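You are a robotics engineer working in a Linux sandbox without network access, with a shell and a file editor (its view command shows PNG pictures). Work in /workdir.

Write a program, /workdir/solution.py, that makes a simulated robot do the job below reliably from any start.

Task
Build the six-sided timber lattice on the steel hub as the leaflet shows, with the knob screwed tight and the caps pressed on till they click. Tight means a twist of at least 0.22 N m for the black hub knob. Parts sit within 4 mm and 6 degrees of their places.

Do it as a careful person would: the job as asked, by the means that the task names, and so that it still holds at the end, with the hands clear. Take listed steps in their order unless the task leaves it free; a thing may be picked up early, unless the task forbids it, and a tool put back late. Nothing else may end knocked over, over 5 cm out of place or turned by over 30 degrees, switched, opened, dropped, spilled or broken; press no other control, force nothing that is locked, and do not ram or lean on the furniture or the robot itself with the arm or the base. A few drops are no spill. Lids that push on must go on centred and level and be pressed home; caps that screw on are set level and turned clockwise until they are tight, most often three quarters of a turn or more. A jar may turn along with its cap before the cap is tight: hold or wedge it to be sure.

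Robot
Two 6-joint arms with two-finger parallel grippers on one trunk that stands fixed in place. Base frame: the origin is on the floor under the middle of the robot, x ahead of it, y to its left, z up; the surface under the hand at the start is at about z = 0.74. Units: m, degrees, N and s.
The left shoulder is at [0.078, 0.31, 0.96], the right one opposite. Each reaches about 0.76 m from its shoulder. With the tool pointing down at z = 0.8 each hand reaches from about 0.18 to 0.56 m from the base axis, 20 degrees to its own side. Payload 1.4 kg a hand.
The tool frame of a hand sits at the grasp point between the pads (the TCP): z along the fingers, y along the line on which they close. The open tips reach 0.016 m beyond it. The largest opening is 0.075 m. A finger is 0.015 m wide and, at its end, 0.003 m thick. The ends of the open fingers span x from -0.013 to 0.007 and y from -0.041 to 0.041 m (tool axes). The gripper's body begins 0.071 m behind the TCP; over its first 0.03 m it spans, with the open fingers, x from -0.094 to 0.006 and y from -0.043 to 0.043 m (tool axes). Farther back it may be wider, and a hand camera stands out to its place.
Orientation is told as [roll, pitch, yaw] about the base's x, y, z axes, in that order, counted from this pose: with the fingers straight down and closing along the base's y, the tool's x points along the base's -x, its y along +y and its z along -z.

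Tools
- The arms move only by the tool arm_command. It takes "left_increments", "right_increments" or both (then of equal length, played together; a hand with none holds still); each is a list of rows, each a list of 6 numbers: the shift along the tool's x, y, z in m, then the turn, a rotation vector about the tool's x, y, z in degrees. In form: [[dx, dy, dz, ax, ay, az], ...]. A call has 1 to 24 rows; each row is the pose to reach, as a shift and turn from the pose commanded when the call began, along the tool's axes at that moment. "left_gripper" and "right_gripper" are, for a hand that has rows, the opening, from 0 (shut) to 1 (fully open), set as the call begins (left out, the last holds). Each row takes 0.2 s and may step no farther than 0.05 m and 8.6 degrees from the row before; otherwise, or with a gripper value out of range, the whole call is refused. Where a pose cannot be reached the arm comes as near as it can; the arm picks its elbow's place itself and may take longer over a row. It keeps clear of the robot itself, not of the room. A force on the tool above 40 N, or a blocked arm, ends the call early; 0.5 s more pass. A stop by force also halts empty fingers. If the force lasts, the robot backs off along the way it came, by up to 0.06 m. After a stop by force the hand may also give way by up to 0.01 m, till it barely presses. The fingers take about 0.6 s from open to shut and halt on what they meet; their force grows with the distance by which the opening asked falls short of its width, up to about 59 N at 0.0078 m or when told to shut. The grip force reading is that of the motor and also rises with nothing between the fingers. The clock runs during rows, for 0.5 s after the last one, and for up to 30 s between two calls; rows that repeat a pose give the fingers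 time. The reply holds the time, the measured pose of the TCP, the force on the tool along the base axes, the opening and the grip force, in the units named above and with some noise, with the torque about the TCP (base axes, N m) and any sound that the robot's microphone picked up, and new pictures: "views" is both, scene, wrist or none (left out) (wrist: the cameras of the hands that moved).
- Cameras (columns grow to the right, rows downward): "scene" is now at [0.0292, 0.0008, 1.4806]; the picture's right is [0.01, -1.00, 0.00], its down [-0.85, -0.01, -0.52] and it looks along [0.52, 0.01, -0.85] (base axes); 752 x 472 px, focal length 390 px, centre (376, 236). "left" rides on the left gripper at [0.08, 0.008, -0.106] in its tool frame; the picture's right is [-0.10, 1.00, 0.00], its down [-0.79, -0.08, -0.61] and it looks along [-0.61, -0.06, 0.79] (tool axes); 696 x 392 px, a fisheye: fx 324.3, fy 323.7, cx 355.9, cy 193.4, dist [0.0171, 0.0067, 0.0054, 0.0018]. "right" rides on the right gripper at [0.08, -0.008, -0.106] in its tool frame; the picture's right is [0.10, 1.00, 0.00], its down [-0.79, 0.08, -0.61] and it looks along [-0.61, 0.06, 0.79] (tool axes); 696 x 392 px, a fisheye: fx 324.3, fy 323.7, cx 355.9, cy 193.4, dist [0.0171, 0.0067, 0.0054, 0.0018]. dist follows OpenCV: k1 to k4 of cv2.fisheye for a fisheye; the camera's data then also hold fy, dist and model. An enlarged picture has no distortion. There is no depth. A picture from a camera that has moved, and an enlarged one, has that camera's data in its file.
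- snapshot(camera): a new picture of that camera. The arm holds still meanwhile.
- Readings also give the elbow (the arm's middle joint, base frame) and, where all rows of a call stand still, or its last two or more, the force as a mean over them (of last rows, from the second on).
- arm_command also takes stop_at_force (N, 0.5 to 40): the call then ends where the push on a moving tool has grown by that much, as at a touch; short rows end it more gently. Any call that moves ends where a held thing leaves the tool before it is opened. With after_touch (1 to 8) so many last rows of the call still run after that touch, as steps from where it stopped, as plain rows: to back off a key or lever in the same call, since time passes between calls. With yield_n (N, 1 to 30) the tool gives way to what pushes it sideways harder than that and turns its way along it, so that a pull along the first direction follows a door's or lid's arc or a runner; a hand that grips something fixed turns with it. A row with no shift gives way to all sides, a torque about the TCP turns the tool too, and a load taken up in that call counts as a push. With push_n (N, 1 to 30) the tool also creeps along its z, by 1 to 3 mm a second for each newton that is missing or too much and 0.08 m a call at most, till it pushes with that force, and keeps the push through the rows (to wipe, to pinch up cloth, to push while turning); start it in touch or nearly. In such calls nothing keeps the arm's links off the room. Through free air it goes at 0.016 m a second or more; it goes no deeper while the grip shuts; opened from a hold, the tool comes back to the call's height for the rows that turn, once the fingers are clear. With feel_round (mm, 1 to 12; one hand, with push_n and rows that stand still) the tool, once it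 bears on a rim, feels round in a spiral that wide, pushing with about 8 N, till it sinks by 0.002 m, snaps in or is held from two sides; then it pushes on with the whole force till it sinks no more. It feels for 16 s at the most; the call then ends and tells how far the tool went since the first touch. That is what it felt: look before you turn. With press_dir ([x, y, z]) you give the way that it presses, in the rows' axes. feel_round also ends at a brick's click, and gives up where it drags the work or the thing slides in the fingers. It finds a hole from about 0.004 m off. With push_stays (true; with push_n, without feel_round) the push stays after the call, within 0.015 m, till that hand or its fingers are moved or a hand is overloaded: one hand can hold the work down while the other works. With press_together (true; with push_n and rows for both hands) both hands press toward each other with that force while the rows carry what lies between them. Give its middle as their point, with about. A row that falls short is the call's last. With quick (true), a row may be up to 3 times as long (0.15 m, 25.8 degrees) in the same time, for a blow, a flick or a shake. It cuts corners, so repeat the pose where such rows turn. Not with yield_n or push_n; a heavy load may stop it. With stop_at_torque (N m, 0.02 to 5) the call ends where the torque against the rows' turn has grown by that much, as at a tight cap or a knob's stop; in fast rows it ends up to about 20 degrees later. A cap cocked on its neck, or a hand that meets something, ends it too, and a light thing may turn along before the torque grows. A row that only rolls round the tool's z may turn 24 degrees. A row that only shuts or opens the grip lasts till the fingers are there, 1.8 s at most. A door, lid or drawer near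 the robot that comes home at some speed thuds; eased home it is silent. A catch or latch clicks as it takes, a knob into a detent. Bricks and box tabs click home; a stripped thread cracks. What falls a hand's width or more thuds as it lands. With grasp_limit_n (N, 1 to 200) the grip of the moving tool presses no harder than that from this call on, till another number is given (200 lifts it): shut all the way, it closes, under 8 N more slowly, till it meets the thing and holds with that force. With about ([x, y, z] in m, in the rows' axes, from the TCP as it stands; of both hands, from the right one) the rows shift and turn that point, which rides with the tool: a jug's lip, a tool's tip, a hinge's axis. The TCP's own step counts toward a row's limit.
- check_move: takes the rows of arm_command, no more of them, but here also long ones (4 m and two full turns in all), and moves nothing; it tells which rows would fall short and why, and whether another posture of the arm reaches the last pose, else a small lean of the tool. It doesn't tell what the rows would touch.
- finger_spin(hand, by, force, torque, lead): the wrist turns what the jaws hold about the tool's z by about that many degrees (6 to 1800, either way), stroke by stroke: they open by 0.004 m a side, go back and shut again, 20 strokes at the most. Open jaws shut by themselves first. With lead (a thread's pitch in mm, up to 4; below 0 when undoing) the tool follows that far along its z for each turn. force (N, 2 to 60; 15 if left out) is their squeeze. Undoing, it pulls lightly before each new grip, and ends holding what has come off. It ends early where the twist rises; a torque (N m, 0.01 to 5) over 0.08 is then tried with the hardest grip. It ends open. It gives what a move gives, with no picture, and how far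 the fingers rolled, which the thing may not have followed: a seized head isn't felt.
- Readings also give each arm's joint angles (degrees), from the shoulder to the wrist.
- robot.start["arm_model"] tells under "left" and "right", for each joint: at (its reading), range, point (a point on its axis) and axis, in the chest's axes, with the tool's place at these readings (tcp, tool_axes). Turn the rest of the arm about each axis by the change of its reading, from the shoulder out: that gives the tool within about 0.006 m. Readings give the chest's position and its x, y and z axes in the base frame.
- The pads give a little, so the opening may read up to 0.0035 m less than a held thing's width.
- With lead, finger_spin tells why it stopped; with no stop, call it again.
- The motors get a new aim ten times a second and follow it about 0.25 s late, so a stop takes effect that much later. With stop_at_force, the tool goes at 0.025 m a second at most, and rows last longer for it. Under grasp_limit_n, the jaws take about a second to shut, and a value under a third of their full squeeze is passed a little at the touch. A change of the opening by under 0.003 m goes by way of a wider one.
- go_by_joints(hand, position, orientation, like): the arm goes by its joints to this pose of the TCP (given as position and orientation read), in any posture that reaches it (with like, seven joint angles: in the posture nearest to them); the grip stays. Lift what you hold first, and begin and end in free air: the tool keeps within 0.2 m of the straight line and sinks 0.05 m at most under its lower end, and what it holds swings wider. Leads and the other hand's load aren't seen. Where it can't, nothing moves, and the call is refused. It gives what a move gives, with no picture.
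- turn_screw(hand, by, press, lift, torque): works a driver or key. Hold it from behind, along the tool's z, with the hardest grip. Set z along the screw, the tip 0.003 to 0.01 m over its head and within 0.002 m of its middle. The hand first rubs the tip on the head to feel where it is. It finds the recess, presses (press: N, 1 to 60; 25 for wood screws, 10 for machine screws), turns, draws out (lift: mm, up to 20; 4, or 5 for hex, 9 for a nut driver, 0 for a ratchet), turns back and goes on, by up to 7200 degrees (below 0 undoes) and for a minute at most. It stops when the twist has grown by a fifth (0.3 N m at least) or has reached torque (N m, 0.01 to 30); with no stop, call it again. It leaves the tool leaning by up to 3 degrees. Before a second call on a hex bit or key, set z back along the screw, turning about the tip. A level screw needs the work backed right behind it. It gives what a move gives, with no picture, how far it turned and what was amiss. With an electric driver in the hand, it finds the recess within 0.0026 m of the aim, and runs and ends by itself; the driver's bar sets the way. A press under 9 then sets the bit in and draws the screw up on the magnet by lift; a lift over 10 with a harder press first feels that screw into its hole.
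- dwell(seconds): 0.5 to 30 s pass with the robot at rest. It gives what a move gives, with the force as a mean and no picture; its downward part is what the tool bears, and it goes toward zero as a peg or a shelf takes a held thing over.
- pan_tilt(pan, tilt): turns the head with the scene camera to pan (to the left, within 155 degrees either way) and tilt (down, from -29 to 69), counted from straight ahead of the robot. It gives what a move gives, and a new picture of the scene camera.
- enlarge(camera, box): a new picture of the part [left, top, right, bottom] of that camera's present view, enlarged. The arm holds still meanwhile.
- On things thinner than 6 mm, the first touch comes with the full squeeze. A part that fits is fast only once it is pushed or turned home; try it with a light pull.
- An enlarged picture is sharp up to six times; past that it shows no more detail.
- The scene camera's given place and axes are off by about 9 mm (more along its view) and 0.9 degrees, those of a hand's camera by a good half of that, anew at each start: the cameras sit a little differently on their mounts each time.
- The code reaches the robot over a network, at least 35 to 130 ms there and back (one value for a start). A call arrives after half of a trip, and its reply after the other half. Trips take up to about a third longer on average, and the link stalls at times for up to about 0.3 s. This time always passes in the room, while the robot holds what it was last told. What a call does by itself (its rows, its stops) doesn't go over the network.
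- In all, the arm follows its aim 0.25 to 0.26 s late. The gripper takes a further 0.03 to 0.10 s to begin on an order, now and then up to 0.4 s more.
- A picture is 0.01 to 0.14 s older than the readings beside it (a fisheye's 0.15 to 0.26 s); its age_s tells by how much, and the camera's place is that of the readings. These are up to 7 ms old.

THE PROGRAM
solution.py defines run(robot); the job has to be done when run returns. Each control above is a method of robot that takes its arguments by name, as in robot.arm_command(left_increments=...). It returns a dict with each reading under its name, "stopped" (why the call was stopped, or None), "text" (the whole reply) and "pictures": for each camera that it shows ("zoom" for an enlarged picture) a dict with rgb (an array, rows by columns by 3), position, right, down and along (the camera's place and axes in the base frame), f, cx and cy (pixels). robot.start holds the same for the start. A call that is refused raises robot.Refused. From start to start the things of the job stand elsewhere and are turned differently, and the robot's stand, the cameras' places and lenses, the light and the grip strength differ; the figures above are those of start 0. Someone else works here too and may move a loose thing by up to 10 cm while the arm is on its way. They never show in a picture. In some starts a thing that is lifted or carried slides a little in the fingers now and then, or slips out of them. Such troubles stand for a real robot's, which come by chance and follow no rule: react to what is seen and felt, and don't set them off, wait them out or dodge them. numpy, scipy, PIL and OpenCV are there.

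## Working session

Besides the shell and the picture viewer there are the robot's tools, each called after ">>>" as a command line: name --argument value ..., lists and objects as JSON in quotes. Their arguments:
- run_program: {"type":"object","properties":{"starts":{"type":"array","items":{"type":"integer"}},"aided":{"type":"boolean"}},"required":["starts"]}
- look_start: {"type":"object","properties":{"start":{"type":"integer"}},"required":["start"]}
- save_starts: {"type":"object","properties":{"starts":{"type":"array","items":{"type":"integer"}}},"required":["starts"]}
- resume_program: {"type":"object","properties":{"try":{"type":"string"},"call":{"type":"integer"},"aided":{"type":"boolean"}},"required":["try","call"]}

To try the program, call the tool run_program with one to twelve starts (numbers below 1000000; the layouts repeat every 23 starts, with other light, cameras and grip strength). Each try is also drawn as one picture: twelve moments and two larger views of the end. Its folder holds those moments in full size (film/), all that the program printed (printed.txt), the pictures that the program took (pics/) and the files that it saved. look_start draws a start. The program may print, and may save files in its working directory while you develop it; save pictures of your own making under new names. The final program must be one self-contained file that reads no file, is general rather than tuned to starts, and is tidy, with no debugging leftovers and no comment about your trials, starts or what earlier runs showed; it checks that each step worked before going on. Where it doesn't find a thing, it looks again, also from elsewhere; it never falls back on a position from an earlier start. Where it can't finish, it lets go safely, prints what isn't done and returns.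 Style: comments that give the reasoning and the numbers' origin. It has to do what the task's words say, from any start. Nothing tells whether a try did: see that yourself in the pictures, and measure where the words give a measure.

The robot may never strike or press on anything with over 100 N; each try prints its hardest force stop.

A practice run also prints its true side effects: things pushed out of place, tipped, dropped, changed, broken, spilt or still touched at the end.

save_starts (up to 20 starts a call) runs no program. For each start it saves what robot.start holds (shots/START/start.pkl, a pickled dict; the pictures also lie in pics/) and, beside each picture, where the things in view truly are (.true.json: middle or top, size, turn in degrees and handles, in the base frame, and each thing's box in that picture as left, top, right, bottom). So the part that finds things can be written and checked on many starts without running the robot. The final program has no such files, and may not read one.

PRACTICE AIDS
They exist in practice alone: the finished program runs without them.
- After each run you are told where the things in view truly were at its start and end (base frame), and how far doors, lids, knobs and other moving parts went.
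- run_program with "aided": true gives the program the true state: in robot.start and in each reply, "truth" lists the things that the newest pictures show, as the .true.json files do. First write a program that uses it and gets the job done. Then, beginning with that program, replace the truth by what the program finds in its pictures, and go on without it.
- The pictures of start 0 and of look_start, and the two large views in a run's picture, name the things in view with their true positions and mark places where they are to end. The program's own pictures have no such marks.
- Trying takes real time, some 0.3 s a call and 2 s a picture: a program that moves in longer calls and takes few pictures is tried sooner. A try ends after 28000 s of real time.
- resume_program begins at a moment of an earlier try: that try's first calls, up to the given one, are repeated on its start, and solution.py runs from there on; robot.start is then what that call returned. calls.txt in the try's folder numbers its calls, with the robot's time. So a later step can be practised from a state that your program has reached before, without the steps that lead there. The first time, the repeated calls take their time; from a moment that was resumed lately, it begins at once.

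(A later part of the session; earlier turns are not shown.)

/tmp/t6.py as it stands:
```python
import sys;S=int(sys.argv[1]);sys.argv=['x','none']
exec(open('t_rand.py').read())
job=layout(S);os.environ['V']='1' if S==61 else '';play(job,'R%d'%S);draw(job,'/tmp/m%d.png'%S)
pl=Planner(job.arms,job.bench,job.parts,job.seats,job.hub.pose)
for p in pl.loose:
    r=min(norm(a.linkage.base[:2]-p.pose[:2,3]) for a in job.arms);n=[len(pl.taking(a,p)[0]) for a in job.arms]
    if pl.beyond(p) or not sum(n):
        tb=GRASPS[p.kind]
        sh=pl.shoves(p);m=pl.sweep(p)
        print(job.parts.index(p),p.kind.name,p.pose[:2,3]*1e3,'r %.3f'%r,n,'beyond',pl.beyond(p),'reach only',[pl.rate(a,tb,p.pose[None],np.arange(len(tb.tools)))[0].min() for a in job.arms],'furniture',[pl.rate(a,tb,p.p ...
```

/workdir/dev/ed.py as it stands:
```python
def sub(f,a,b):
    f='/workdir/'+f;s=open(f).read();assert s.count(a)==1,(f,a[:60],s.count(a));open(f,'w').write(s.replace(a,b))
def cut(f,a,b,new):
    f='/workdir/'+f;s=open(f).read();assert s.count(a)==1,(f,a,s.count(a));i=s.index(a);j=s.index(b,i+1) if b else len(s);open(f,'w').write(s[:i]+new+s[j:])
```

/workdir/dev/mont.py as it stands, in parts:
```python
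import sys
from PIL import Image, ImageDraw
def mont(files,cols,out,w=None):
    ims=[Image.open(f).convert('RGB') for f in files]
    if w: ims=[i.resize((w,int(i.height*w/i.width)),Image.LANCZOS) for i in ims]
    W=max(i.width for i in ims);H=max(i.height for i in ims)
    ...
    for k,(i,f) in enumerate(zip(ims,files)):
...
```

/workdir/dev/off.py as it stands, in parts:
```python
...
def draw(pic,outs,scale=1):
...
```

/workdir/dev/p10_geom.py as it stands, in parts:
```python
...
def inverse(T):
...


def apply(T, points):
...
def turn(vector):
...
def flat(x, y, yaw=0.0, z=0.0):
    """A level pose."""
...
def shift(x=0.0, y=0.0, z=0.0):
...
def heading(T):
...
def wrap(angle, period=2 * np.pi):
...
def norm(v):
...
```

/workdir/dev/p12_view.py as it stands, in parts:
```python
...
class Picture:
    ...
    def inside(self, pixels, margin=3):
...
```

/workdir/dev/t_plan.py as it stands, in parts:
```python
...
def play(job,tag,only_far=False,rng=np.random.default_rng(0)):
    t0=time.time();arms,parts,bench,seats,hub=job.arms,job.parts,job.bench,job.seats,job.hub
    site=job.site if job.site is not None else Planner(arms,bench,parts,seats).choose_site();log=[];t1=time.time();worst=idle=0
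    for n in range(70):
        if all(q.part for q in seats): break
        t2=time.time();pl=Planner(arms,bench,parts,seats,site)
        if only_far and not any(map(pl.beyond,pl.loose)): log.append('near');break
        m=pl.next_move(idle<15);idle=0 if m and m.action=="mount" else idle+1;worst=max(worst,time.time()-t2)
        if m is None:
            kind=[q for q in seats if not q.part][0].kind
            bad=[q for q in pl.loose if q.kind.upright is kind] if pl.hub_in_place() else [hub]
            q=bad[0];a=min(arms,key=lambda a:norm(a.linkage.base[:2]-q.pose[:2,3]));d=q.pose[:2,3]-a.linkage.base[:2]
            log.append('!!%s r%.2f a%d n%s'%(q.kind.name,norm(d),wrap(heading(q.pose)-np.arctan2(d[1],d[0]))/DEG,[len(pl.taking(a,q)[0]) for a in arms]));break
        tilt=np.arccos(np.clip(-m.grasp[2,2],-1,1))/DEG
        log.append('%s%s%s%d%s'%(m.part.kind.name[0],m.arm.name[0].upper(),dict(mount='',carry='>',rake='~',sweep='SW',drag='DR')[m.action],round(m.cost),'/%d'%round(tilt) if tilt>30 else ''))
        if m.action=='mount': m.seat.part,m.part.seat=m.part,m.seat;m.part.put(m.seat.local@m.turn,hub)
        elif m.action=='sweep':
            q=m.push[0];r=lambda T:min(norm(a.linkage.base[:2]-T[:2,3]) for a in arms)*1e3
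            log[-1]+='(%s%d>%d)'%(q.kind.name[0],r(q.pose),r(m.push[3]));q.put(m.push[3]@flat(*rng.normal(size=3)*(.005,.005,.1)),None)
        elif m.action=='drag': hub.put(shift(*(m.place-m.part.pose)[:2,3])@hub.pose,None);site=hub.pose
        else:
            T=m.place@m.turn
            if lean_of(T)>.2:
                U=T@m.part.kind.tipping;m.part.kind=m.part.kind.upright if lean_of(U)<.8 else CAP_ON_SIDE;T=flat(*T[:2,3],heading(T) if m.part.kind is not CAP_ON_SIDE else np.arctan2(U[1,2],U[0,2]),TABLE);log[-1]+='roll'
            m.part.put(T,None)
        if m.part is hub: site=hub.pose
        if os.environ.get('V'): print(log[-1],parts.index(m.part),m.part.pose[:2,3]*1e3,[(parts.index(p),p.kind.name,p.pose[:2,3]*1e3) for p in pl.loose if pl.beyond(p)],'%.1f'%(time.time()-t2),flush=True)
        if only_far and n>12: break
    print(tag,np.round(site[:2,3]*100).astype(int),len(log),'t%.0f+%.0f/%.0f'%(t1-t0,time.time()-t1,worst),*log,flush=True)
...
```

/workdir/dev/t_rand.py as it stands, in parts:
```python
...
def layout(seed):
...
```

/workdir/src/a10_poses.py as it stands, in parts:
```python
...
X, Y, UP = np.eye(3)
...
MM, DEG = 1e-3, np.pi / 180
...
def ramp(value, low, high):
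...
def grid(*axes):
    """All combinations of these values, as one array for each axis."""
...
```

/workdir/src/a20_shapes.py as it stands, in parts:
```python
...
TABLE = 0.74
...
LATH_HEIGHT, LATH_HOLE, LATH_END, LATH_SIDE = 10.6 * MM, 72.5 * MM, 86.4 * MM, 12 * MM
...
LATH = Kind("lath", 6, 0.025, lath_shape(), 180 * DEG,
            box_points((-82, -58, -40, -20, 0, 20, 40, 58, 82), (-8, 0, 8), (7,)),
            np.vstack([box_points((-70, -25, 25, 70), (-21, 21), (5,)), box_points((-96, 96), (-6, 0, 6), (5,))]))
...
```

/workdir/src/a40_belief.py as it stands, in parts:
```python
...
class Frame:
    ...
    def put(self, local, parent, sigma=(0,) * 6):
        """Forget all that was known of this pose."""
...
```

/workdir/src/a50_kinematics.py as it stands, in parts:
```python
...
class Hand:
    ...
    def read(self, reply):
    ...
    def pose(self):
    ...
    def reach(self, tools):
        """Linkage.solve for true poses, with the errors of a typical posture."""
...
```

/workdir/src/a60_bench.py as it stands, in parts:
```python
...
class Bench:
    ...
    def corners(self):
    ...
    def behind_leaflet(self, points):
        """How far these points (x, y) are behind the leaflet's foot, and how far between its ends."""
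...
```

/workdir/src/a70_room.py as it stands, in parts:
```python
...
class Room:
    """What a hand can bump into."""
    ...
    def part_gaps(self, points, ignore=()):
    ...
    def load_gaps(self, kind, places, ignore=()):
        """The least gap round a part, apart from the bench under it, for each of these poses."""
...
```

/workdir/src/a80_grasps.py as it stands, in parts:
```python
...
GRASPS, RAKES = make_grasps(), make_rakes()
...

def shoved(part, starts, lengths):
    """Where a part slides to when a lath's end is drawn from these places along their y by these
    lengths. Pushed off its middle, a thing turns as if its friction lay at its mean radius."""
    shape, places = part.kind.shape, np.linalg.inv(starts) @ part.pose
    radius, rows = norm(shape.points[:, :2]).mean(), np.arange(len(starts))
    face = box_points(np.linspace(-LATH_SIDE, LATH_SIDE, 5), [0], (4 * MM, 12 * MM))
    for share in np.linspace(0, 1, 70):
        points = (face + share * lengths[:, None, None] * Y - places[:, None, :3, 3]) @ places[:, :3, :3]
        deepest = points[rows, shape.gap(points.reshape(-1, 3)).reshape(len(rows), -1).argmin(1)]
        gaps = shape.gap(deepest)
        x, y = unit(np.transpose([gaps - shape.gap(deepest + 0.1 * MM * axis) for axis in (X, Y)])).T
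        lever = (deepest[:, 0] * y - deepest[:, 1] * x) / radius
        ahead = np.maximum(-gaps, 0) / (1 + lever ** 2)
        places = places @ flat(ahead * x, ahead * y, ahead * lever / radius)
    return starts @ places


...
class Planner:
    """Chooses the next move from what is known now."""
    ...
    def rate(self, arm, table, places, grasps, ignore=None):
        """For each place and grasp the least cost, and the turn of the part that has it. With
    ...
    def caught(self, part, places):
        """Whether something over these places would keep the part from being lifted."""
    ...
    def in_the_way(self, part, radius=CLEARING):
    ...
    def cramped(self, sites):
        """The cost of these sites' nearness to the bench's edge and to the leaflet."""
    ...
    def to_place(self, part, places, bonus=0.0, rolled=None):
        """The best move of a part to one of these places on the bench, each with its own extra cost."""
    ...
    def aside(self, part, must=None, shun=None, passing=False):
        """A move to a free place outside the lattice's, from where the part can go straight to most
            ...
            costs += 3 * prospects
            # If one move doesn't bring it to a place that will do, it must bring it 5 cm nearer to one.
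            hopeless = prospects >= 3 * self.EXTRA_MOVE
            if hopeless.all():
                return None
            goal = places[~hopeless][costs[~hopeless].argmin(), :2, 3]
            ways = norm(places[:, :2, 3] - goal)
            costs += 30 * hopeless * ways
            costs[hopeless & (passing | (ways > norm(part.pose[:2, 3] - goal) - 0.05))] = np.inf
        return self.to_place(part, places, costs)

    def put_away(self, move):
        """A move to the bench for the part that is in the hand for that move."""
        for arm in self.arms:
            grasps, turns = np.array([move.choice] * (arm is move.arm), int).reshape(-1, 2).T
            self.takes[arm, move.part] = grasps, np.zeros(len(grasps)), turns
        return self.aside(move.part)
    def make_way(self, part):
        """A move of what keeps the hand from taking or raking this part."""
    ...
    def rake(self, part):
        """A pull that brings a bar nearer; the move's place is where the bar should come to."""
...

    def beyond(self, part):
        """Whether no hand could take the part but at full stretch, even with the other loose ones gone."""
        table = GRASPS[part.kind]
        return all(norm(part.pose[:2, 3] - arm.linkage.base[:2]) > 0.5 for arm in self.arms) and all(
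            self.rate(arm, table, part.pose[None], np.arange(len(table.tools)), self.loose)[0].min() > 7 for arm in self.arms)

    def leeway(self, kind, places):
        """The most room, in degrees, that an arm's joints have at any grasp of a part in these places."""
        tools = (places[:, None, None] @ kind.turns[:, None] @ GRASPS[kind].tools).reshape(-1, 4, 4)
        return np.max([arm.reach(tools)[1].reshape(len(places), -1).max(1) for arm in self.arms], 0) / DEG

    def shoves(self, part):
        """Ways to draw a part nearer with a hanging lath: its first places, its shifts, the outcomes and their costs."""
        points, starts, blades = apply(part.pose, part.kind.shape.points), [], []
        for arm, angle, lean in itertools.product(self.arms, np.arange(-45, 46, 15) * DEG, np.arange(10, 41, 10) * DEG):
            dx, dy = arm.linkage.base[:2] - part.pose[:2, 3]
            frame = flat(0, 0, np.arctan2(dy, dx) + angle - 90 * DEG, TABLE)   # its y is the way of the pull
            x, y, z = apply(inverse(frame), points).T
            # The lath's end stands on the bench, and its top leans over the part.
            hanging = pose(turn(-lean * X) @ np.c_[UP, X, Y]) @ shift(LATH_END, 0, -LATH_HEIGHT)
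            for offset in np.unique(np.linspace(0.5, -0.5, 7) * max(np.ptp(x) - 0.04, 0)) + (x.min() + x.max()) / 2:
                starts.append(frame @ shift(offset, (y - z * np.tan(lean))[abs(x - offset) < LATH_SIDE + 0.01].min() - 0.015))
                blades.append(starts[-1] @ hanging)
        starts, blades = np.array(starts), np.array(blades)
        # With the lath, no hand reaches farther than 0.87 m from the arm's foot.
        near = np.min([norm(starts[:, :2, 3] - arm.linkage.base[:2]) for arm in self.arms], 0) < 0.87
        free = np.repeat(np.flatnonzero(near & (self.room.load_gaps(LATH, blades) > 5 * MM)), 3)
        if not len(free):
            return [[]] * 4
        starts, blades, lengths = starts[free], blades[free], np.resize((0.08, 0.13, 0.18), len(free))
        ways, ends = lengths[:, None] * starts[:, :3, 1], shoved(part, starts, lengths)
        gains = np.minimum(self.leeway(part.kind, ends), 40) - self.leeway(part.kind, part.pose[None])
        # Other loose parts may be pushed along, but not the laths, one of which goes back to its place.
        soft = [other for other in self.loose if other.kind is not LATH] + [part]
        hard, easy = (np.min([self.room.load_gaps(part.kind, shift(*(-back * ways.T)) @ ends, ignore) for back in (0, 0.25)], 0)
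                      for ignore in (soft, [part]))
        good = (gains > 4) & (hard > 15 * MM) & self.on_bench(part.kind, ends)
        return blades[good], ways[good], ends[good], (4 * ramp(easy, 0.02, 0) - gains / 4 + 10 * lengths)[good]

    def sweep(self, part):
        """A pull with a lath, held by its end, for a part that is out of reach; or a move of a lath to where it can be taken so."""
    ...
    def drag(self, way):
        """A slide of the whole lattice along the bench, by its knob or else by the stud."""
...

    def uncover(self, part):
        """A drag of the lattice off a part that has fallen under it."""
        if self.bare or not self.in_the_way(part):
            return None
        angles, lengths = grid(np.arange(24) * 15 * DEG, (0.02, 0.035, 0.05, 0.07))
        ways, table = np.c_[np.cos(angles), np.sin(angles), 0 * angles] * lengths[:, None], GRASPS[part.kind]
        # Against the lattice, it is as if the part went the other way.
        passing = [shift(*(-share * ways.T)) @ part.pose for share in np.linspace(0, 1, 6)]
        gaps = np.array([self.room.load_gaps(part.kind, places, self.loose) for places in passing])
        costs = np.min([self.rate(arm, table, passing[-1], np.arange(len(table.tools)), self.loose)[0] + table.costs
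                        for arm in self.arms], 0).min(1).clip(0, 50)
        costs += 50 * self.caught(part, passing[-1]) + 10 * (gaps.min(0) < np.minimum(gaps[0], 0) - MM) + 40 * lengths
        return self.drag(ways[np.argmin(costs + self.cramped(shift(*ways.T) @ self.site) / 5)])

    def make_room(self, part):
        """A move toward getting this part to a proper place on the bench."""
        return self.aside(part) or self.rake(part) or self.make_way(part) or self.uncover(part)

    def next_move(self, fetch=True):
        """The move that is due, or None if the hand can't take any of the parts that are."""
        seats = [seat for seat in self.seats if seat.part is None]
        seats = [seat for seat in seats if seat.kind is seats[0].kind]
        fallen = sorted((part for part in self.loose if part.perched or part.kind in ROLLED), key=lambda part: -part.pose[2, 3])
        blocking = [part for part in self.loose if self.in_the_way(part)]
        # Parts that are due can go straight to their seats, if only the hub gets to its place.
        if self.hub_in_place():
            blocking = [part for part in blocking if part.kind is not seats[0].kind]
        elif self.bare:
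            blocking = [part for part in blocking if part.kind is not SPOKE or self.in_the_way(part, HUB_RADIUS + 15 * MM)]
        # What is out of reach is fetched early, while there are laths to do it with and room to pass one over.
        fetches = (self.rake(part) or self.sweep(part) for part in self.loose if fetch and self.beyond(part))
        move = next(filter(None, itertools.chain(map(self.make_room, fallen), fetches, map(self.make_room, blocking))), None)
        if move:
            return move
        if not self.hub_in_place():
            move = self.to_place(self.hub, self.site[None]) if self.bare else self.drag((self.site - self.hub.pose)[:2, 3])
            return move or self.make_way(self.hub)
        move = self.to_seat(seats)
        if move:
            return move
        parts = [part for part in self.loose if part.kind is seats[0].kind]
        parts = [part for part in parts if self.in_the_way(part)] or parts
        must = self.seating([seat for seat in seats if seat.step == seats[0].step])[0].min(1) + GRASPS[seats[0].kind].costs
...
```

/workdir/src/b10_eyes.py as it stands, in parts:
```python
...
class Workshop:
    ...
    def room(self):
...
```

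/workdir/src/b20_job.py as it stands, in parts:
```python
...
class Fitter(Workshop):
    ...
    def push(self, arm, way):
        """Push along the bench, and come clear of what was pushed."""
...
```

View /tmp/m.png

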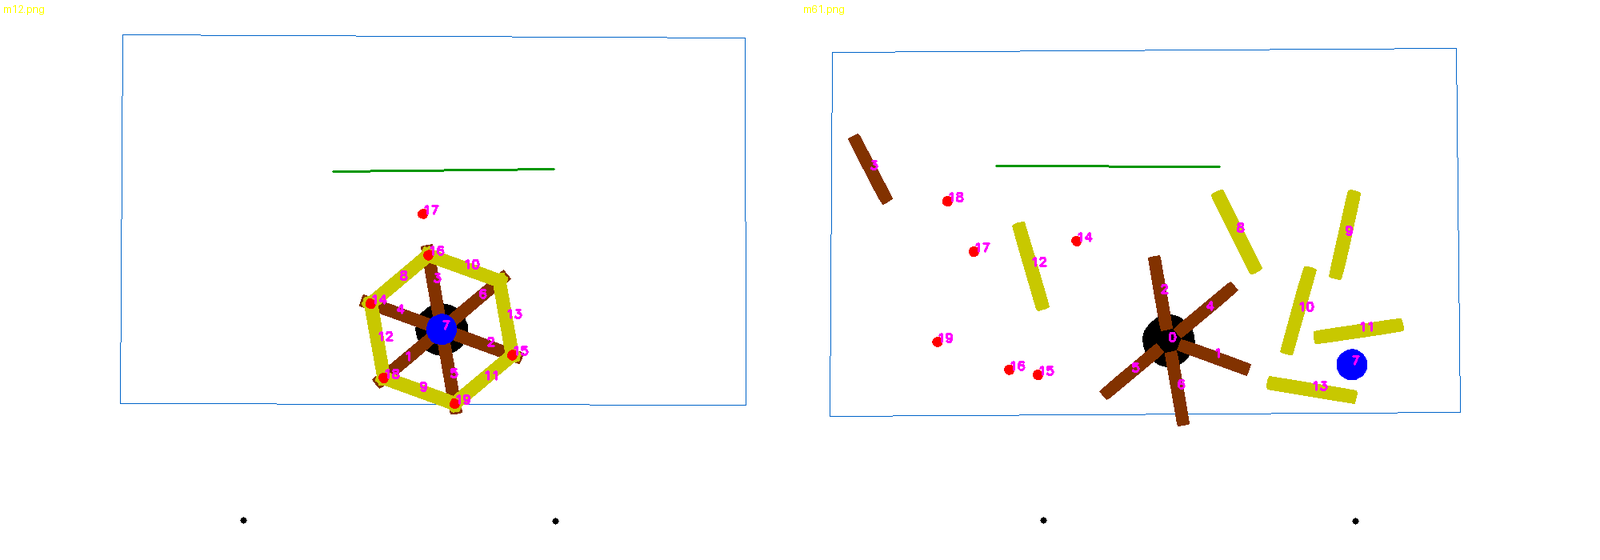

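```bash
cd /workdir; cp -r src /tmp/src_c11a; cat > /tmp/e3.py <<'EOF'
from ed import *
f='src/a80_grasps.py'
sub(f,'''            costs[hopeless & (passing | (ways > norm(part.pose[:2, 3] - goal) - 0.05))] = np.inf
        return self.to_place(part, places, costs)
''','''            costs[hopeless & (passing | (ways > norm(part.pose[:2, 3] - goal) - 0.05))] = np.inf
        for _ in range(4):
            move = self.to_place(part, places, costs)
            if not move or passing or not self.shut_off(kind, move.place):
                break
            costs += 2 * self.EXTRA_MOVE * (norm(places[:, :2, 3] - move.place[:2, 3]) < 0.03)
        return move
''')
cut(f,'    def beyond(self, part):','    def leeway(','''    def beyond(self, kind, place):
        """Whether no hand could take a part there but at full stretch, even with the other loose ones gone."""
        table = GRASPS[kind]
        return all(norm(place[:2, 3] - arm.linkage.base[:2]) > 0.5 for arm in self.arms) and all(
            self.rate(arm, table, place[None], np.arange(len(table.tools)), self.loose)[0].min() > 7 for arm in self.arms)

    def shut_off(self, kind, place):
        """Whether that will be so once the whole lattice stands: to reach far, a hand has to lie low."""
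        later = copy.copy(self)
        later.room = Room(self.bench, self.arms, [])
        later.room.things = {seat: (seat.kind.shape, self.site @ seat.local) for seat in self.seats}
        return later.beyond(kind, place)

''')
cut(f,'    def uncover(self, part):','    def next_move(','''    def uncover(self, part):
        """A drag of the lattice off a part that has come to lie under it or close behind it."""
        if self.bare or not (self.in_the_way(part) or self.beyond(part.kind, part.pose)):
            return None
        angles, lengths = grid(np.arange(24) * 15 * DEG, (0.02, 0.035, 0.05, 0.07))
        ways, table = np.c_[np.cos(angles), np.sin(angles), 0 * angles] * lengths[:, None], GRASPS[part.kind]
        # Against the lattice, it is as if the part went the other way.
        stages = [shift(*(-share * ways.T)) @ part.pose for share in np.linspace(0, 1, 6)]
        gaps = np.array([self.room.load_gaps(part.kind, places, self.loose) for places in stages])
        costs = np.min([self.rate(arm, table, stages[-1], np.arange(len(table.tools)), self.loose)[0] + table.costs
                        for arm in self.arms], 0).min(1)
        if np.isinf(costs.min()) and not self.in_the_way(part):
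            return None
        costs = costs.clip(0, 50) + 50 * self.caught(part, stages[-1]) + 10 * (gaps.min(0) < np.minimum(gaps[0], 0) - MM)
        return self.drag(ways[np.argmin(costs + 40 * lengths + self.cramped(shift(*ways.T) @ self.site) / 5)])

    def tidy(self, part):
        """A move toward getting this part to a proper place on the bench."""
        return self.aside(part) or self.rake(part) or self.make_way(part) or self.uncover(part)

    def fetch(self, part):
        """A move for this part if it is out of reach, or is going to be."""
        if self.beyond(part.kind, part.pose):
            return self.rake(part) or self.sweep(part)
        return self.aside(part) if not self.in_the_way(part) and self.shut_off(part.kind, part.pose) else None

''')
sub(f,'''        fetches = (self.rake(part) or self.sweep(part) for part in self.loose if fetch and self.beyond(part))
        move = next(filter(None, itertools.chain(map(self.make_room, fallen), fetches, map(self.make_room, blocking))), None)
        if move:
            return move
''','''        for remedy, parts in ((self.tidy, fallen), (self.fetch, self.loose if fetch else []), (self.tidy, blocking)):
            move = next(filter(None, map(remedy, parts)), None)
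            if move:
                return move
''')
EOF
PYTHONPATH=$PYTHONPATH:dev python3 /tmp/e3.py; cd dev; sed -i 's/map(pl.beyond,pl.loose)/pl.beyond(q.kind,q.pose) for q in pl.loose/; s/pl.beyond(p)/pl.beyond(p.kind,p.pose)/g' t_plan.py /tmp/t6.py
cat > /tmp/t7.py <<'EOF'
import sys;sys.argv=['x','none']
exec(open('t_rand.py').read())
job=layout(12);play(job,'R12')
_s=Planner.shut_off;Planner.shut_off=lambda *a:False
job=layout(12);play(job,'R12 late')
EOF
export PYTHONPATH=$PYTHONPATH:. OMP_NUM_THREADS=1; python3 /tmp/t7.py; sed -n 60,156p ../src/a50_kinematics.py
```

```text
R12 [43 -8] 26 t1+10/1 cR>4/46 lR>8/36 lR>7 cL>1 hR>0 sR0 sL2/36 sL0 sL1 sL1 sL>15/36 sL2/36 kR0 lR0 lR0 lR2/36 lR0 lR0 lR>8/46 lL1 cL1 cL1 cR1 cR1 cL3/36 cL3/36
R12 late [44  0] 27 t1+15/2 lR>6/36 lR>7 cR>2 hR>0 sR0 sL2/36 sL0 sL1 sL1 sL>16/36 sL2/36 kR0 lR0 lR1 lR2/36 lR0 lR0 lL1 cR1 cL1 cL1 cL3/36 cL3/36 kRDR0 kRDR0 cR>7/46 cR2
        joints = self.upright - errors + self.signs * np.c_[
            azimuth, shoulder, elbow, pitch - shoulder - elbow,
            -np.arcsin(np.clip(axes[:, 1, 2], -1, 1)), np.arctan2(axes[:, 1, 0], axes[:, 1, 1])]
        return joints, np.minimum(np.minimum(joints - self.low, self.high - joints).min(1), slack)

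    def within(self, joints):
        """These joint angles, kept off the limits by the 1.5 degrees that a command may be off."""
        return np.clip(joints, self.low + 1.5 * DEG, self.high - 1.5 * DEG)

    def angles(self, tool):
        return self.solve(tool[None])[0][0]

    def weight(self, joints, load):
        """The torques that the arm's own weight (a guess from its looks) and a load in kg put on the joints."""
        tool, jacobian, points = self.forward(joints)
        masses = np.array([1.3, 1.0, 0.4, 0.4, 0.7, load])
        places = np.array([(points[1] + points[2]) / 2, (points[2] + points[3]) / 2, points[3], points[5],
                           apply(tool, (-0.04, 0, -0.1)), tool[:3, 3]])
        levers = np.cross(places[None] - points[:, None], -9.81 * UP) * jacobian[3:].T[:, None]
        return (levers.sum(2) * (np.arange(6)[:, None] <= (1, 2, 3, 4, 5, 5))) @ masses


class Hand:
    """Where a hand truly is. The readings come from the motors; the truth differs by joint offsets,
    gear ratios, bending under weight, the place of the arm's foot, and a small rest that is the
    same for postures that are near each other. The filter learns all that from the pictures."""

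    REST = spread(0.7, 0.1)
    TYPICAL = np.array([0, 30, 85, 50, 90, 0]) * DEG

    def __init__(self, belief, start, name):
        self.belief, self.name = belief, name
        self.side = 1 if name == "left" else -1
        self.linkage = Linkage(start, name)
        self.offsets = belief.add(np.array([1, 1.2, 1.2, 3, 3, 3]) * DEG)
        self.ratios = belief.add(np.full(6, 0.008))
        self.bending = belief.add(np.array([0, 0.2, 0.25, 0.7, 0.7, 0]) * DEG)   # for each N m
        self.foot = belief.add(spread(12, 0.7))
        self.rest = belief.add(self.REST)
        self.load, self.joints = 0.0, None
        self.fingers = [Frame(belief, np.eye(4), self) for _ in FINGERS]
        for finger, kind in zip(self.fingers, FINGERS):
            finger.kind = kind
        self.read(start)
        self.camera = Camera(name, belief, inverse(self.reading) @ Picture(start["pictures"][name]).pose, self, spread(4, 0.4))

    def read(self, reply):
        joints = np.radians(reply[self.name + "_joint angles"])[self.linkage.used]
        if self.joints is not None:
            self.belief.fade(self.rest, self.REST, np.exp(-norm(joints - self.joints) / 0.6))
        self.joints = joints
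        rotation = Rotation.from_euler("xyz", reply[self.name + "_orientation"], degrees=True).as_matrix()
        self.reading = pose(rotation @ FINGERS_DOWN, reply[self.name + "_position"])
        self.opening = reply[self.name + "_opening"]
        self.force = np.array(reply.get(self.name + "_mean force", reply[self.name + "_wrist_force"]))
        self.torque = np.array(reply[self.name + "_torque"])
        for finger, way in zip(self.fingers, (-0.5, 0.5)):
            finger.anchor = shift(y=way * self.opening)
        self.located = None

    def model(self, joints, reading, x):
        """The true pose that goes with a reading, and its twist for a change of the state."""
        linkage = self.linkage
        sweep, torques = joints - self.TYPICAL, linkage.weight(joints, self.load)
        T, jacobian, _ = linkage.forward(joints + x[self.offsets] + x[self.ratios] * sweep + x[self.bending] * torques)
        jacobian[:3] += np.cross(T[:3, 3], jacobian[3:].T).T
        foot = shift(*linkage.base)
        T = foot @ stepped(x[self.foot]) @ inverse(foot) @ T @ inverse(linkage.forward(joints)[0]) @ reading
        J = np.zeros((6, len(x)))
        J[:, self.offsets], J[:, self.ratios], J[:, self.bending] = jacobian, jacobian * sweep, jacobian * torques
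        J[:, self.foot], J[:, self.rest] = twist(foot), twist(T)
        return T @ stepped(x[self.rest]), J

    def locate(self, x):
        if self.located is None or not np.array_equal(x, self.located[0]):
            self.located = x.copy(), self.model(self.joints, self.reading, x)
        return self.located[1]

    @property
    def pose(self):
        return self.locate(self.belief.x)[0]

    def reach(self, tools):
        """Linkage.solve for true poses, with the errors of a typical posture."""
        x, linkage = self.belief.x, self.linkage
        foot = shift(*linkage.base)
        errors = x[self.offsets] + x[self.bending] * linkage.weight(self.TYPICAL, self.load)
        return linkage.solve(foot @ inverse(stepped(x[self.foot])) @ inverse(foot) @ tools, errors)

    def reading_for(self, tool):
        """The reading at which the tool truly has this pose."""
        reading = tool
        for _ in range(3):
            joints = self.linkage.angles(reading)
            reading = reading @ inverse(self.model(joints, reading, self.belief.x)[0]) @ tool
        return reading
```

```bash
cd /workdir/dev; cat > t_fetch.py <<'EOF'
import sys;_a2=sys.argv[1:];sys.argv=['x','none']
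exec(open('t_rand.py').read())
RR={'spoke':(.73,.80),'cap':(.68,.78),'lath':(.66,.76),'knob':(.58,.72)}
def case(seed,name):
    job=layout(seed);r=np.random.default_rng(seed+1000);p=[q for q in job.parts if q.kind.name==name][0]
    side=1 if name in('spoke','cap') else -1
    for _ in range(20000):
        T=flat(r.uniform(.5,.9),side*r.uniform(0,.8),r.uniform(0,2*np.pi),TABLE);pts=apply(T,p.kind.shape.points)
        d=min(norm(T[:2,3]-x.linkage.base[:2]) for x in job.arms)
        if not RR[name][0]<d<RR[name][1] or job.bench.inside(pts[:,:2]).min()<.03: continue
        de,be=job.bench.behind_leaflet(pts[:,:2])
        if np.maximum(-de,-be).min()<.04: continue
        if Room(job.bench,job.arms,job.parts).part_gaps(pts,[p]).min()>.018: break
    p.put(T,None);return job,p
def fetch(seed,name):
    job,p=case(seed,name);rng=np.random.default_rng(seed);log=[];t0=time.time()
    site=flat(max(.37,job.bench.corners()[:,0].min()+.15),0,0,TABLE)
    def ra(T):
        a=min(job.arms,key=lambda a:norm(a.linkage.base[:2]-T[:2,3]));d=T[:2,3]-a.linkage.base[:2];return '%d/%d'%(norm(d)*1e3,wrap(heading(T)-np.arctan2(d[1],d[0]))/DEG)
    log.append(ra(p.pose));ok='LOOP'
    for n in range(9):
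        pl=Planner(job.arms,job.bench,job.parts,job.seats,site)
        if not pl.beyond(p.kind,p.pose): ok='ok';break
        m=pl.fetch(p)
        if not m: ok='FAIL';break
        if m.action=='sweep': p.put(m.push[3]@flat(*rng.normal(size=3)*(.005,.005,.1)),None);log.append('SW'+ra(p.pose))
        else: m.part.put(m.place@m.turn,None);log.append('~'+ra(p.pose) if m.part is p else '>')
        for q in pl.loose:   # what is pushed along gets out of the way
            if q is not p and Room(job.bench,job.arms,[p]).part_gaps(apply(q.pose,q.kind.shape.points)).min()<0: q.known=False
    print(ok,seed,name,len(log)-1,'t%.0f'%(time.time()-t0),*log,flush=True);return job
if os.environ.get('X'): exec(open(os.environ['X']).read())
if _a2[0]!='none':
    for s in range(int(_a2[1]),int(_a2[2])): fetch(s,_a2[0])
EOF
export PYTHONPATH=$PYTHONPATH:. OMP_NUM_THREADS=1; python3 t_fetch.py spoke 0 40 > /tmp/f0.txt & python3 t_fetch.py spoke 40 80 > /tmp/f1.txt; wait; cat /tmp/f0.txt /tmp/f1.txt > /tmp/f_old.txt; sort -k6 /tmp/f_old.txt
```

```text
ok 20 spoke 0 t0 730/-124
ok 70 spoke 0 t0 730/18
ok 16 spoke 0 t0 730/5
ok 60 spoke 0 t0 731/-118
ok 71 spoke 1 t2 731/86 SW684/137
ok 49 spoke 0 t0 732/-173
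ok 14 spoke 0 t0 733/142
ok 54 spoke 2 t7 733/55 > SW636/33
ok 44 spoke 0 t0 736/-140
ok 56 spoke 1 t2 736/-99 SW697/-116
ok 15 spoke 2 t6 736/37 > SW650/61
ok 25 spoke 0 t0 737/-141
ok 46 spoke 1 t2 737/45 SW665/13
ok 21 spoke 0 t0 739/143
ok 22 spoke 2 t6 740/-46 > SW654/-24
ok 55 spoke 2 t6 741/-95 > SW668/-144
ok 10 spoke 0 t0 741/171
ok 35 spoke 1 t1 741/54 SW666/102
ok 67 spoke 1 t2 743/-86 SW640/-96
ok 52 spoke 0 t0 744/-179
FAIL 6 spoke 0 t1 747/-10
ok 32 spoke 1 t2 747/115 SW697/163
ok 30 spoke 1 t1 749/23 SW726/7
ok 73 spoke 0 t0 751/-140
ok 37 spoke 2 t6 751/-28 > SW703/-10
ok 48 spoke 1 t2 751/43 SW679/13
ok 40 spoke 1 t2 751/55 SW664/68
ok 62 spoke 2 t5 752/115 > SW669/89
ok 45 spoke 1 t2 753/139 SW700/152
ok 24 spoke 2 t6 755/-50 > SW670/-30
ok 9 spoke 0 t0 758/151
ok 58 spoke 2 t6 760/-46 > SW640/-83
ok 61 spoke 1 t1 760/27 SW724/12
ok 1 spoke 1 t2 762/-144 SW713/-169
ok 38 spoke 1 t1 762/143 SW704/170
ok 72 spoke 2 t6 762/72 > SW628/107
ok 77 spoke 2 t6 763/67 > SW621/86
ok 43 spoke 2 t7 763/80 > SW657/85
ok 57 spoke 1 t2 763/90 SW656/98
ok 11 spoke 1 t2 765/-95 SW740/-118
ok 50 spoke 2 t6 765/128 > SW733/172
ok 3 spoke 1 t2 766/-122 SW731/-150
ok 42 spoke 1 t2 766/-74 SW656/-68
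ok 17 spoke 2 t7 768/-59 > SW633/-63
ok 31 spoke 2 t6 769/31 > SW727/11
ok 13 spoke 1 t1 770/-119 SW694/-146
ok 75 spoke 1 t2 771/-113 SW732/-158
ok 2 spoke 3 t4 773/-28 SW767/-11 SW750/0 SW652/1
ok 66 spoke 2 t5 775/153 > SW755/169
FAIL 36 spoke 0 t1 775/176
ok 47 spoke 1 t2 777/-39 SW738/-15
FAIL 39 spoke 0 t1 777/-4
FAIL 59 spoke 3 t7 777/22 > SW763/14 SW760/-6
ok 4 spoke 2 t7 779/119 > SW706/136
ok 28 spoke 2 t6 781/-100 > SW702/-131
FAIL 64 spoke 4 t8 781/-16 > SW775/-11 SW774/10 SW764/-1
ok 74 spoke 1 t1 781/122 SW721/170
ok 23 spoke 2 t6 782/-105 > SW684/-152
FAIL 63 spoke 3 t7 782/-34 > SW777/-19 SW774/-1
ok 19 spoke 2 t5 782/165 > SW781/178
ok 27 spoke 2 t6 785/-125 > SW727/-161
ok 33 spoke 2 t2 785/-148 SW775/-164 SW771/-173
ok 5 spoke 2 t5 785/-73 > SW639/-102
FAIL 8 spoke 1 t1 785/164 SW791/172
FAIL 53 spoke 0 t0 785/8
FAIL 65 spoke 0 t1 786/-9
ok 76 spoke 1 t1 787/-39 SW728/-7
ok 12 spoke 2 t5 789/-127 > SW724/-172
ok 69 spoke 3 t3 789/-153 SW780/-152 SW777/-168 SW769/-177
FAIL 29 spoke 2 t2 789/30 SW780/13 SW775/0
ok 0 spoke 2 t7 790/-84 > SW654/-114
FAIL 79 spoke 1 t2 790/37 SW765/9
ok 68 spoke 4 t4 791/145 SW772/169 SW771/-169 SW769/169 SW763/173
ok 26 spoke 2 t6 791/84 > SW731/150
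FAIL 34 spoke 0 t1 795/-3
FAIL 7 spoke 0 t1 795/160
ok 41 spoke 1 t2 795/58 SW727/13
ok 78 spoke 1 t2 796/-94 SW655/-107
ok 18 spoke 2 t5 797/-118 > SW671/-125
ok 51 spoke 2 t5 798/-125 > SW757/-154
```

```bash
cd /workdir; cp -r src /tmp/src_c11b; cat > /tmp/e4.py <<'EOF'
from ed import *
f='src/a80_grasps.py'
sub(f,'''def shoved(part, starts, lengths):
    """Where a part slides to when a lath's end is drawn from these places along their y by these
    lengths. Pushed off its middle, a thing turns as if its friction lay at its mean radius."""''','''def shoved(part, starts, ways):
    """Where a part slides to when a lath's end, facing along the y of these places, is drawn along
    these ways. Pushed off its middle, a thing turns as if its friction lay at its mean radius."""''')
sub(f,'points = (face + share * lengths[:, None, None] * Y - places','points = (face + share * ways[:, None] @ starts[:, :3, :3] - places')
cut(f,'    def leeway(self, kind, places):','        # Other loose parts may be pushed along','''    def nearness(self, kind, places):
        """How near a part in these places is to being taken: the most room, in degrees, that an arm's joints
        have at any grasp, less one for each 4 mm that a lath has to reach out to get behind it."""
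        tools = (places[:, None, None] @ kind.turns[:, None] @ GRASPS[kind].tools).reshape(-1, 4, 4)
        points = apply(places, kind.shape.points)[..., :2]
        return np.max([(arm.reach(tools)[1].reshape(len(places), -1).max(1) / DEG).clip(0, 40)
                       - norm(points - arm.linkage.base[:2]).max(1) / (4 * MM) for arm in self.arms], 0)

    def shoves(self, part):
        """Ways to draw a part nearer with a hanging lath: its first places, its shifts, the outcomes and their costs.
        The lath pulls with its face, or goes sideways with its edge to turn a bar that points away."""
        points, rows = apply(part.pose, part.kind.shape.points), []
        courses = np.radians([(angle, 0) for angle in range(-45, 46, 15)] + [(angle, -angle) for angle in (-80, -55, 55, 80)])
        for arm, (angle, skew), lean in itertools.product(self.arms, courses, np.arange(10, 41, 10) * DEG):
            dx, dy = arm.linkage.base[:2] - part.pose[:2, 3]
            frame = flat(0, 0, np.arctan2(dy, dx) + angle - 90 * DEG, TABLE)   # its y is the way of the pull
            x, y, z = apply(inverse(frame), points).T
            # The lath's end stands on the bench, and its top leans toward the arm, over the part.
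            hanging = pose(turn(-lean * X) @ np.c_[UP, X, Y]) @ shift(LATH_END, 0, -LATH_HEIGHT)
            behind = y - z * np.tan(lean) * np.cos(skew) - LATH_SIDE * abs(np.sin(skew)) - 0.015
            for offset in np.unique(np.linspace(0.5, -0.5, 7) * max(np.ptp(x) - 0.04, 0)) + (x.min() + x.max()) / 2:
                start = frame @ flat(offset, behind[abs(x - offset) < LATH_SIDE + 0.01].min(), skew)
                rows.append((start, start @ hanging, frame[:3, 1], 3.0 * (skew != 0)))
        starts, blades, pulls, costs = map(np.array, zip(*rows))
        # With the lath, no hand reaches farther than 0.87 m from the arm's foot.
        near = np.min([norm(starts[:, :2, 3] - arm.linkage.base[:2]) for arm in self.arms], 0) < 0.87
        free = np.repeat(np.flatnonzero(near & (self.room.load_gaps(LATH, blades) > 5 * MM)), 3)
        if not len(free):
            return [[]] * 4
        blades, lengths = blades[free], np.resize((0.08, 0.13, 0.18), len(free))
        ways = lengths[:, None] * pulls[free]
        ends = shoved(part, starts[free], ways)
        gains = self.nearness(part.kind, ends) - self.nearness(part.kind, part.pose[None])
''')
sub(f,'(4 * ramp(easy, 0.02, 0) - gains / 4 + 10 * lengths)[good]','(costs[free] + 4 * ramp(easy, 0.02, 0) - gains / 4 + 10 * lengths)[good]')
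EOF
PYTHONPATH=$PYTHONPATH:dev python3 /tmp/e4.py; cd dev
export PYTHONPATH=$PYTHONPATH:. OMP_NUM_THREADS=1; python3 t_fetch.py spoke 0 40 > /tmp/f0.txt & python3 t_fetch.py spoke 40 80 > /tmp/f1.txt; wait; cat /tmp/f0.txt /tmp/f1.txt > /tmp/f_new.txt; sort -k6 /tmp/f_new.txt | grep -v "^ok.* 0 t0"
```

```text
ok 71 spoke 1 t3 731/86 SW570/89
ok 54 spoke 2 t8 733/55 > SW595/79
ok 56 spoke 1 t2 736/-99 SW581/-80
ok 15 spoke 2 t7 736/37 > SW677/95
ok 46 spoke 1 t2 737/45 SW610/71
ok 22 spoke 2 t8 740/-46 > SW609/-76
ok 55 spoke 2 t7 741/-95 > SW566/-91
ok 35 spoke 1 t1 741/54 SW627/98
ok 67 spoke 1 t3 743/-86 SW634/-90
FAIL 6 spoke 0 t1 747/-10
ok 32 spoke 1 t3 747/115 SW597/90
ok 30 spoke 1 t2 749/23 SW664/24
ok 37 spoke 2 t8 751/-28 > SW678/-95
ok 48 spoke 1 t2 751/43 SW625/71
ok 40 spoke 1 t3 751/55 SW617/67
ok 62 spoke 2 t6 752/115 > SW619/88
ok 45 spoke 1 t2 753/139 SW648/114
ok 24 spoke 2 t8 755/-50 > SW652/-95
ok 58 spoke 2 t7 760/-46 > SW640/-83
ok 61 spoke 1 t1 760/27 SW695/93
ok 1 spoke 1 t2 762/-144 SW671/-107
ok 38 spoke 1 t3 762/143 SW667/106
ok 72 spoke 2 t9 762/72 > SW617/98
ok 77 spoke 2 t8 763/67 > SW623/104
ok 43 spoke 2 t8 763/80 > SW607/86
ok 57 spoke 1 t2 763/90 SW656/98
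ok 11 spoke 1 t2 765/-95 SW619/-101
ok 50 spoke 2 t7 765/128 > SW733/172
ok 3 spoke 1 t2 766/-122 SW682/-123
ok 42 spoke 1 t2 766/-74 SW608/-66
ok 17 spoke 2 t8 768/-59 > SW631/-67
ok 31 spoke 2 t9 769/31 > SW698/93
ok 13 spoke 1 t2 770/-119 SW620/-91
ok 75 spoke 1 t2 771/-113 SW678/-105
ok 2 spoke 1 t2 773/-28 SW700/-89
ok 66 spoke 2 t7 775/153 > SW755/169
ok 36 spoke 1 t2 775/176 SW752/139
ok 47 spoke 1 t2 777/-39 SW685/-92
ok 39 spoke 3 t8 777/-4 > SW746/39 SW660/83
ok 59 spoke 3 t8 777/22 > SW745/52 SW648/101
ok 4 spoke 2 t8 779/119 > SW647/99
ok 28 spoke 2 t8 781/-100 > SW631/-91
ok 64 spoke 3 t9 781/-16 > SW743/-63 SW607/-83
ok 74 spoke 1 t2 781/122 SW721/170
ok 23 spoke 2 t7 782/-105 > SW637/-101
ok 63 spoke 2 t7 782/-34 > SW700/-77
ok 19 spoke 2 t6 782/165 > SW704/122
ok 27 spoke 2 t8 785/-125 > SW660/-96
ok 33 spoke 1 t2 785/-148 SW771/-173
ok 5 spoke 2 t7 785/-73 > SW642/-95
ok 8 spoke 2 t3 785/164 SW753/113 SW617/89
FAIL 53 spoke 0 t1 785/8
ok 65 spoke 2 t3 786/-9 SW741/-51 SW613/-85
ok 76 spoke 2 t4 787/-39 SW705/-74 SW613/-102
ok 12 spoke 2 t6 789/-127 > SW673/-106
ok 69 spoke 1 t2 789/-153 SW719/-145
ok 29 spoke 3 t6 789/30 SW761/34 SW738/19 SW685/89
ok 0 spoke 2 t7 790/-84 > SW642/-94
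ok 79 spoke 2 t5 790/37 SW742/68 SW639/86
ok 68 spoke 1 t2 791/145 SW755/166
ok 26 spoke 2 t7 791/84 > SW659/96
ok 34 spoke 3 t8 795/-3 > SW778/60 SW640/80
ok 7 spoke 2 t3 795/160 SW774/155 SW723/114
ok 41 spoke 1 t2 795/58 SW693/79
ok 78 spoke 1 t2 796/-94 SW650/-92
ok 18 spoke 2 t6 797/-118 > SW671/-125
ok 51 spoke 2 t7 798/-125 > SW757/-154
```

```bash
cd /workdir; cat > /tmp/e5.py <<'EOF'
from ed import *
f='src/a80_grasps.py'
cut(f,'    def nearness(self, kind, places):','    def shoves(','''    def nearness(self, kind, places):
        """How near a part in these places is to being taken: the most room, in degrees, that an arm's joints have
        at any grasp. Its far end counts against that, the more so past 0.72 m, where a lath hardly gets behind it."""
        tools = (places[:, None, None] @ kind.turns[:, None] @ GRASPS[kind].tools).reshape(-1, 4, 4)
        points, merits = apply(places, kind.shape.points)[..., :2], []
        for arm in self.arms:
            room, far = arm.reach(tools)[1].reshape(len(places), -1).max(1), norm(points - arm.linkage.base[:2]).max(1)
            merits.append(np.clip(room / DEG, 0, 40) - np.interp(far, (0.5, 0.72, 0.92), (0, 10, 60)))
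        return np.max(merits, 0)

''')
EOF
PYTHONPATH=$PYTHONPATH:dev python3 /tmp/e5.py; cd dev
export PYTHONPATH=$PYTHONPATH:. OMP_NUM_THREADS=1; python3 t_fetch.py spoke 0 40 > /tmp/f0.txt & python3 t_fetch.py spoke 40 80 > /tmp/f1.txt; wait; cat /tmp/f0.txt /tmp/f1.txt > /tmp/f_new.txt; sort -k6 /tmp/f_new.txt | grep -v "^ok.* 0 t0" | cut -d' ' -f1,2,6- | paste - - - ; cat > /tmp/t8.py <<'EOF'
import sys;sys.argv=['x','none']
exec(open('t_fetch.py').read())
for s in (6,53): draw(case(s,'spoke')[0],'/tmp/m%d.png'%s)
EOF
python3 /tmp/t8.py; python3 mont.py 2 700 /tmp/m6.png /tmp/m53.png
```

```text
ok 71 731/86 SW661/130	ok 54 733/55 > SW595/79	ok 56 736/-99 SW655/-118
ok 15 736/37 > SW650/61	ok 46 737/45 SW610/71	ok 22 740/-46 > SW609/-76
ok 55 741/-95 > SW655/-126	ok 35 741/54 SW666/102	ok 67 743/-86 SW640/-96
FAIL 6 747/-10	ok 32 747/115 SW657/167	ok 30 749/23 SW664/24
ok 37 751/-28 > SW678/-94	ok 48 751/43 SW632/59	ok 40 751/55 SW664/68
ok 62 752/115 > SW618/88	ok 45 753/139 SW651/122	ok 24 755/-50 > SW647/-66
ok 58 760/-46 > SW640/-83	ok 61 760/27 SW695/93	ok 1 762/-144 SW671/-107
ok 38 762/143 SW667/106	ok 72 762/72 > SW628/107	ok 77 763/67 > SW623/104
ok 43 763/80 > SW607/86	ok 57 763/90 SW656/98	ok 11 765/-95 SW666/-99
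ok 50 765/128 > SW733/172	ok 3 766/-122 SW682/-123	ok 42 766/-74 SW608/-66
ok 17 768/-59 > SW633/-63	ok 31 769/31 > SW698/93	ok 13 770/-119 SW668/-97
ok 75 771/-113 SW679/-105	ok 2 773/-28 SW700/-89	ok 66 775/153 > SW755/169
ok 36 775/176 SW752/139	ok 47 777/-39 SW685/-92	ok 39 777/-4 > SW746/39 SW661/82
ok 59 777/22 > SW745/52 SW648/101	ok 4 779/119 SW720/160	ok 28 781/-100 > SW631/-91
ok 64 781/-16 > SW743/-63 SW607/-83	ok 74 781/122 SW721/170	ok 23 782/-105 > SW637/-101
ok 63 782/-34 > SW700/-77	ok 19 782/165 > SW704/122	ok 27 785/-125 > SW727/-161
ok 33 785/-148 SW771/-173	ok 5 785/-73 > SW639/-102	ok 8 785/164 SW753/113 SW613/101
FAIL 53 785/8	ok 65 786/-9 SW741/-51 SW613/-85	ok 76 787/-39 SW705/-74 SW661/-97
ok 12 789/-127 > SW673/-106	ok 69 789/-153 SW719/-145	ok 29 789/30 SW761/34 SW738/19 SW685/89
ok 0 790/-84 > SW654/-114	ok 79 790/37 SW742/68 SW658/116	ok 68 791/145 SW755/166
ok 26 791/84 > SW659/85	ok 34 795/-3 > SW778/60 SW640/80	ok 7 795/160 SW774/155 SW723/114
ok 41 795/58 SW693/79	ok 78 796/-94 SW655/-107	ok 18 797/-118 > SW671/-125
ok 51 798/-125 > SW757/-154		
```

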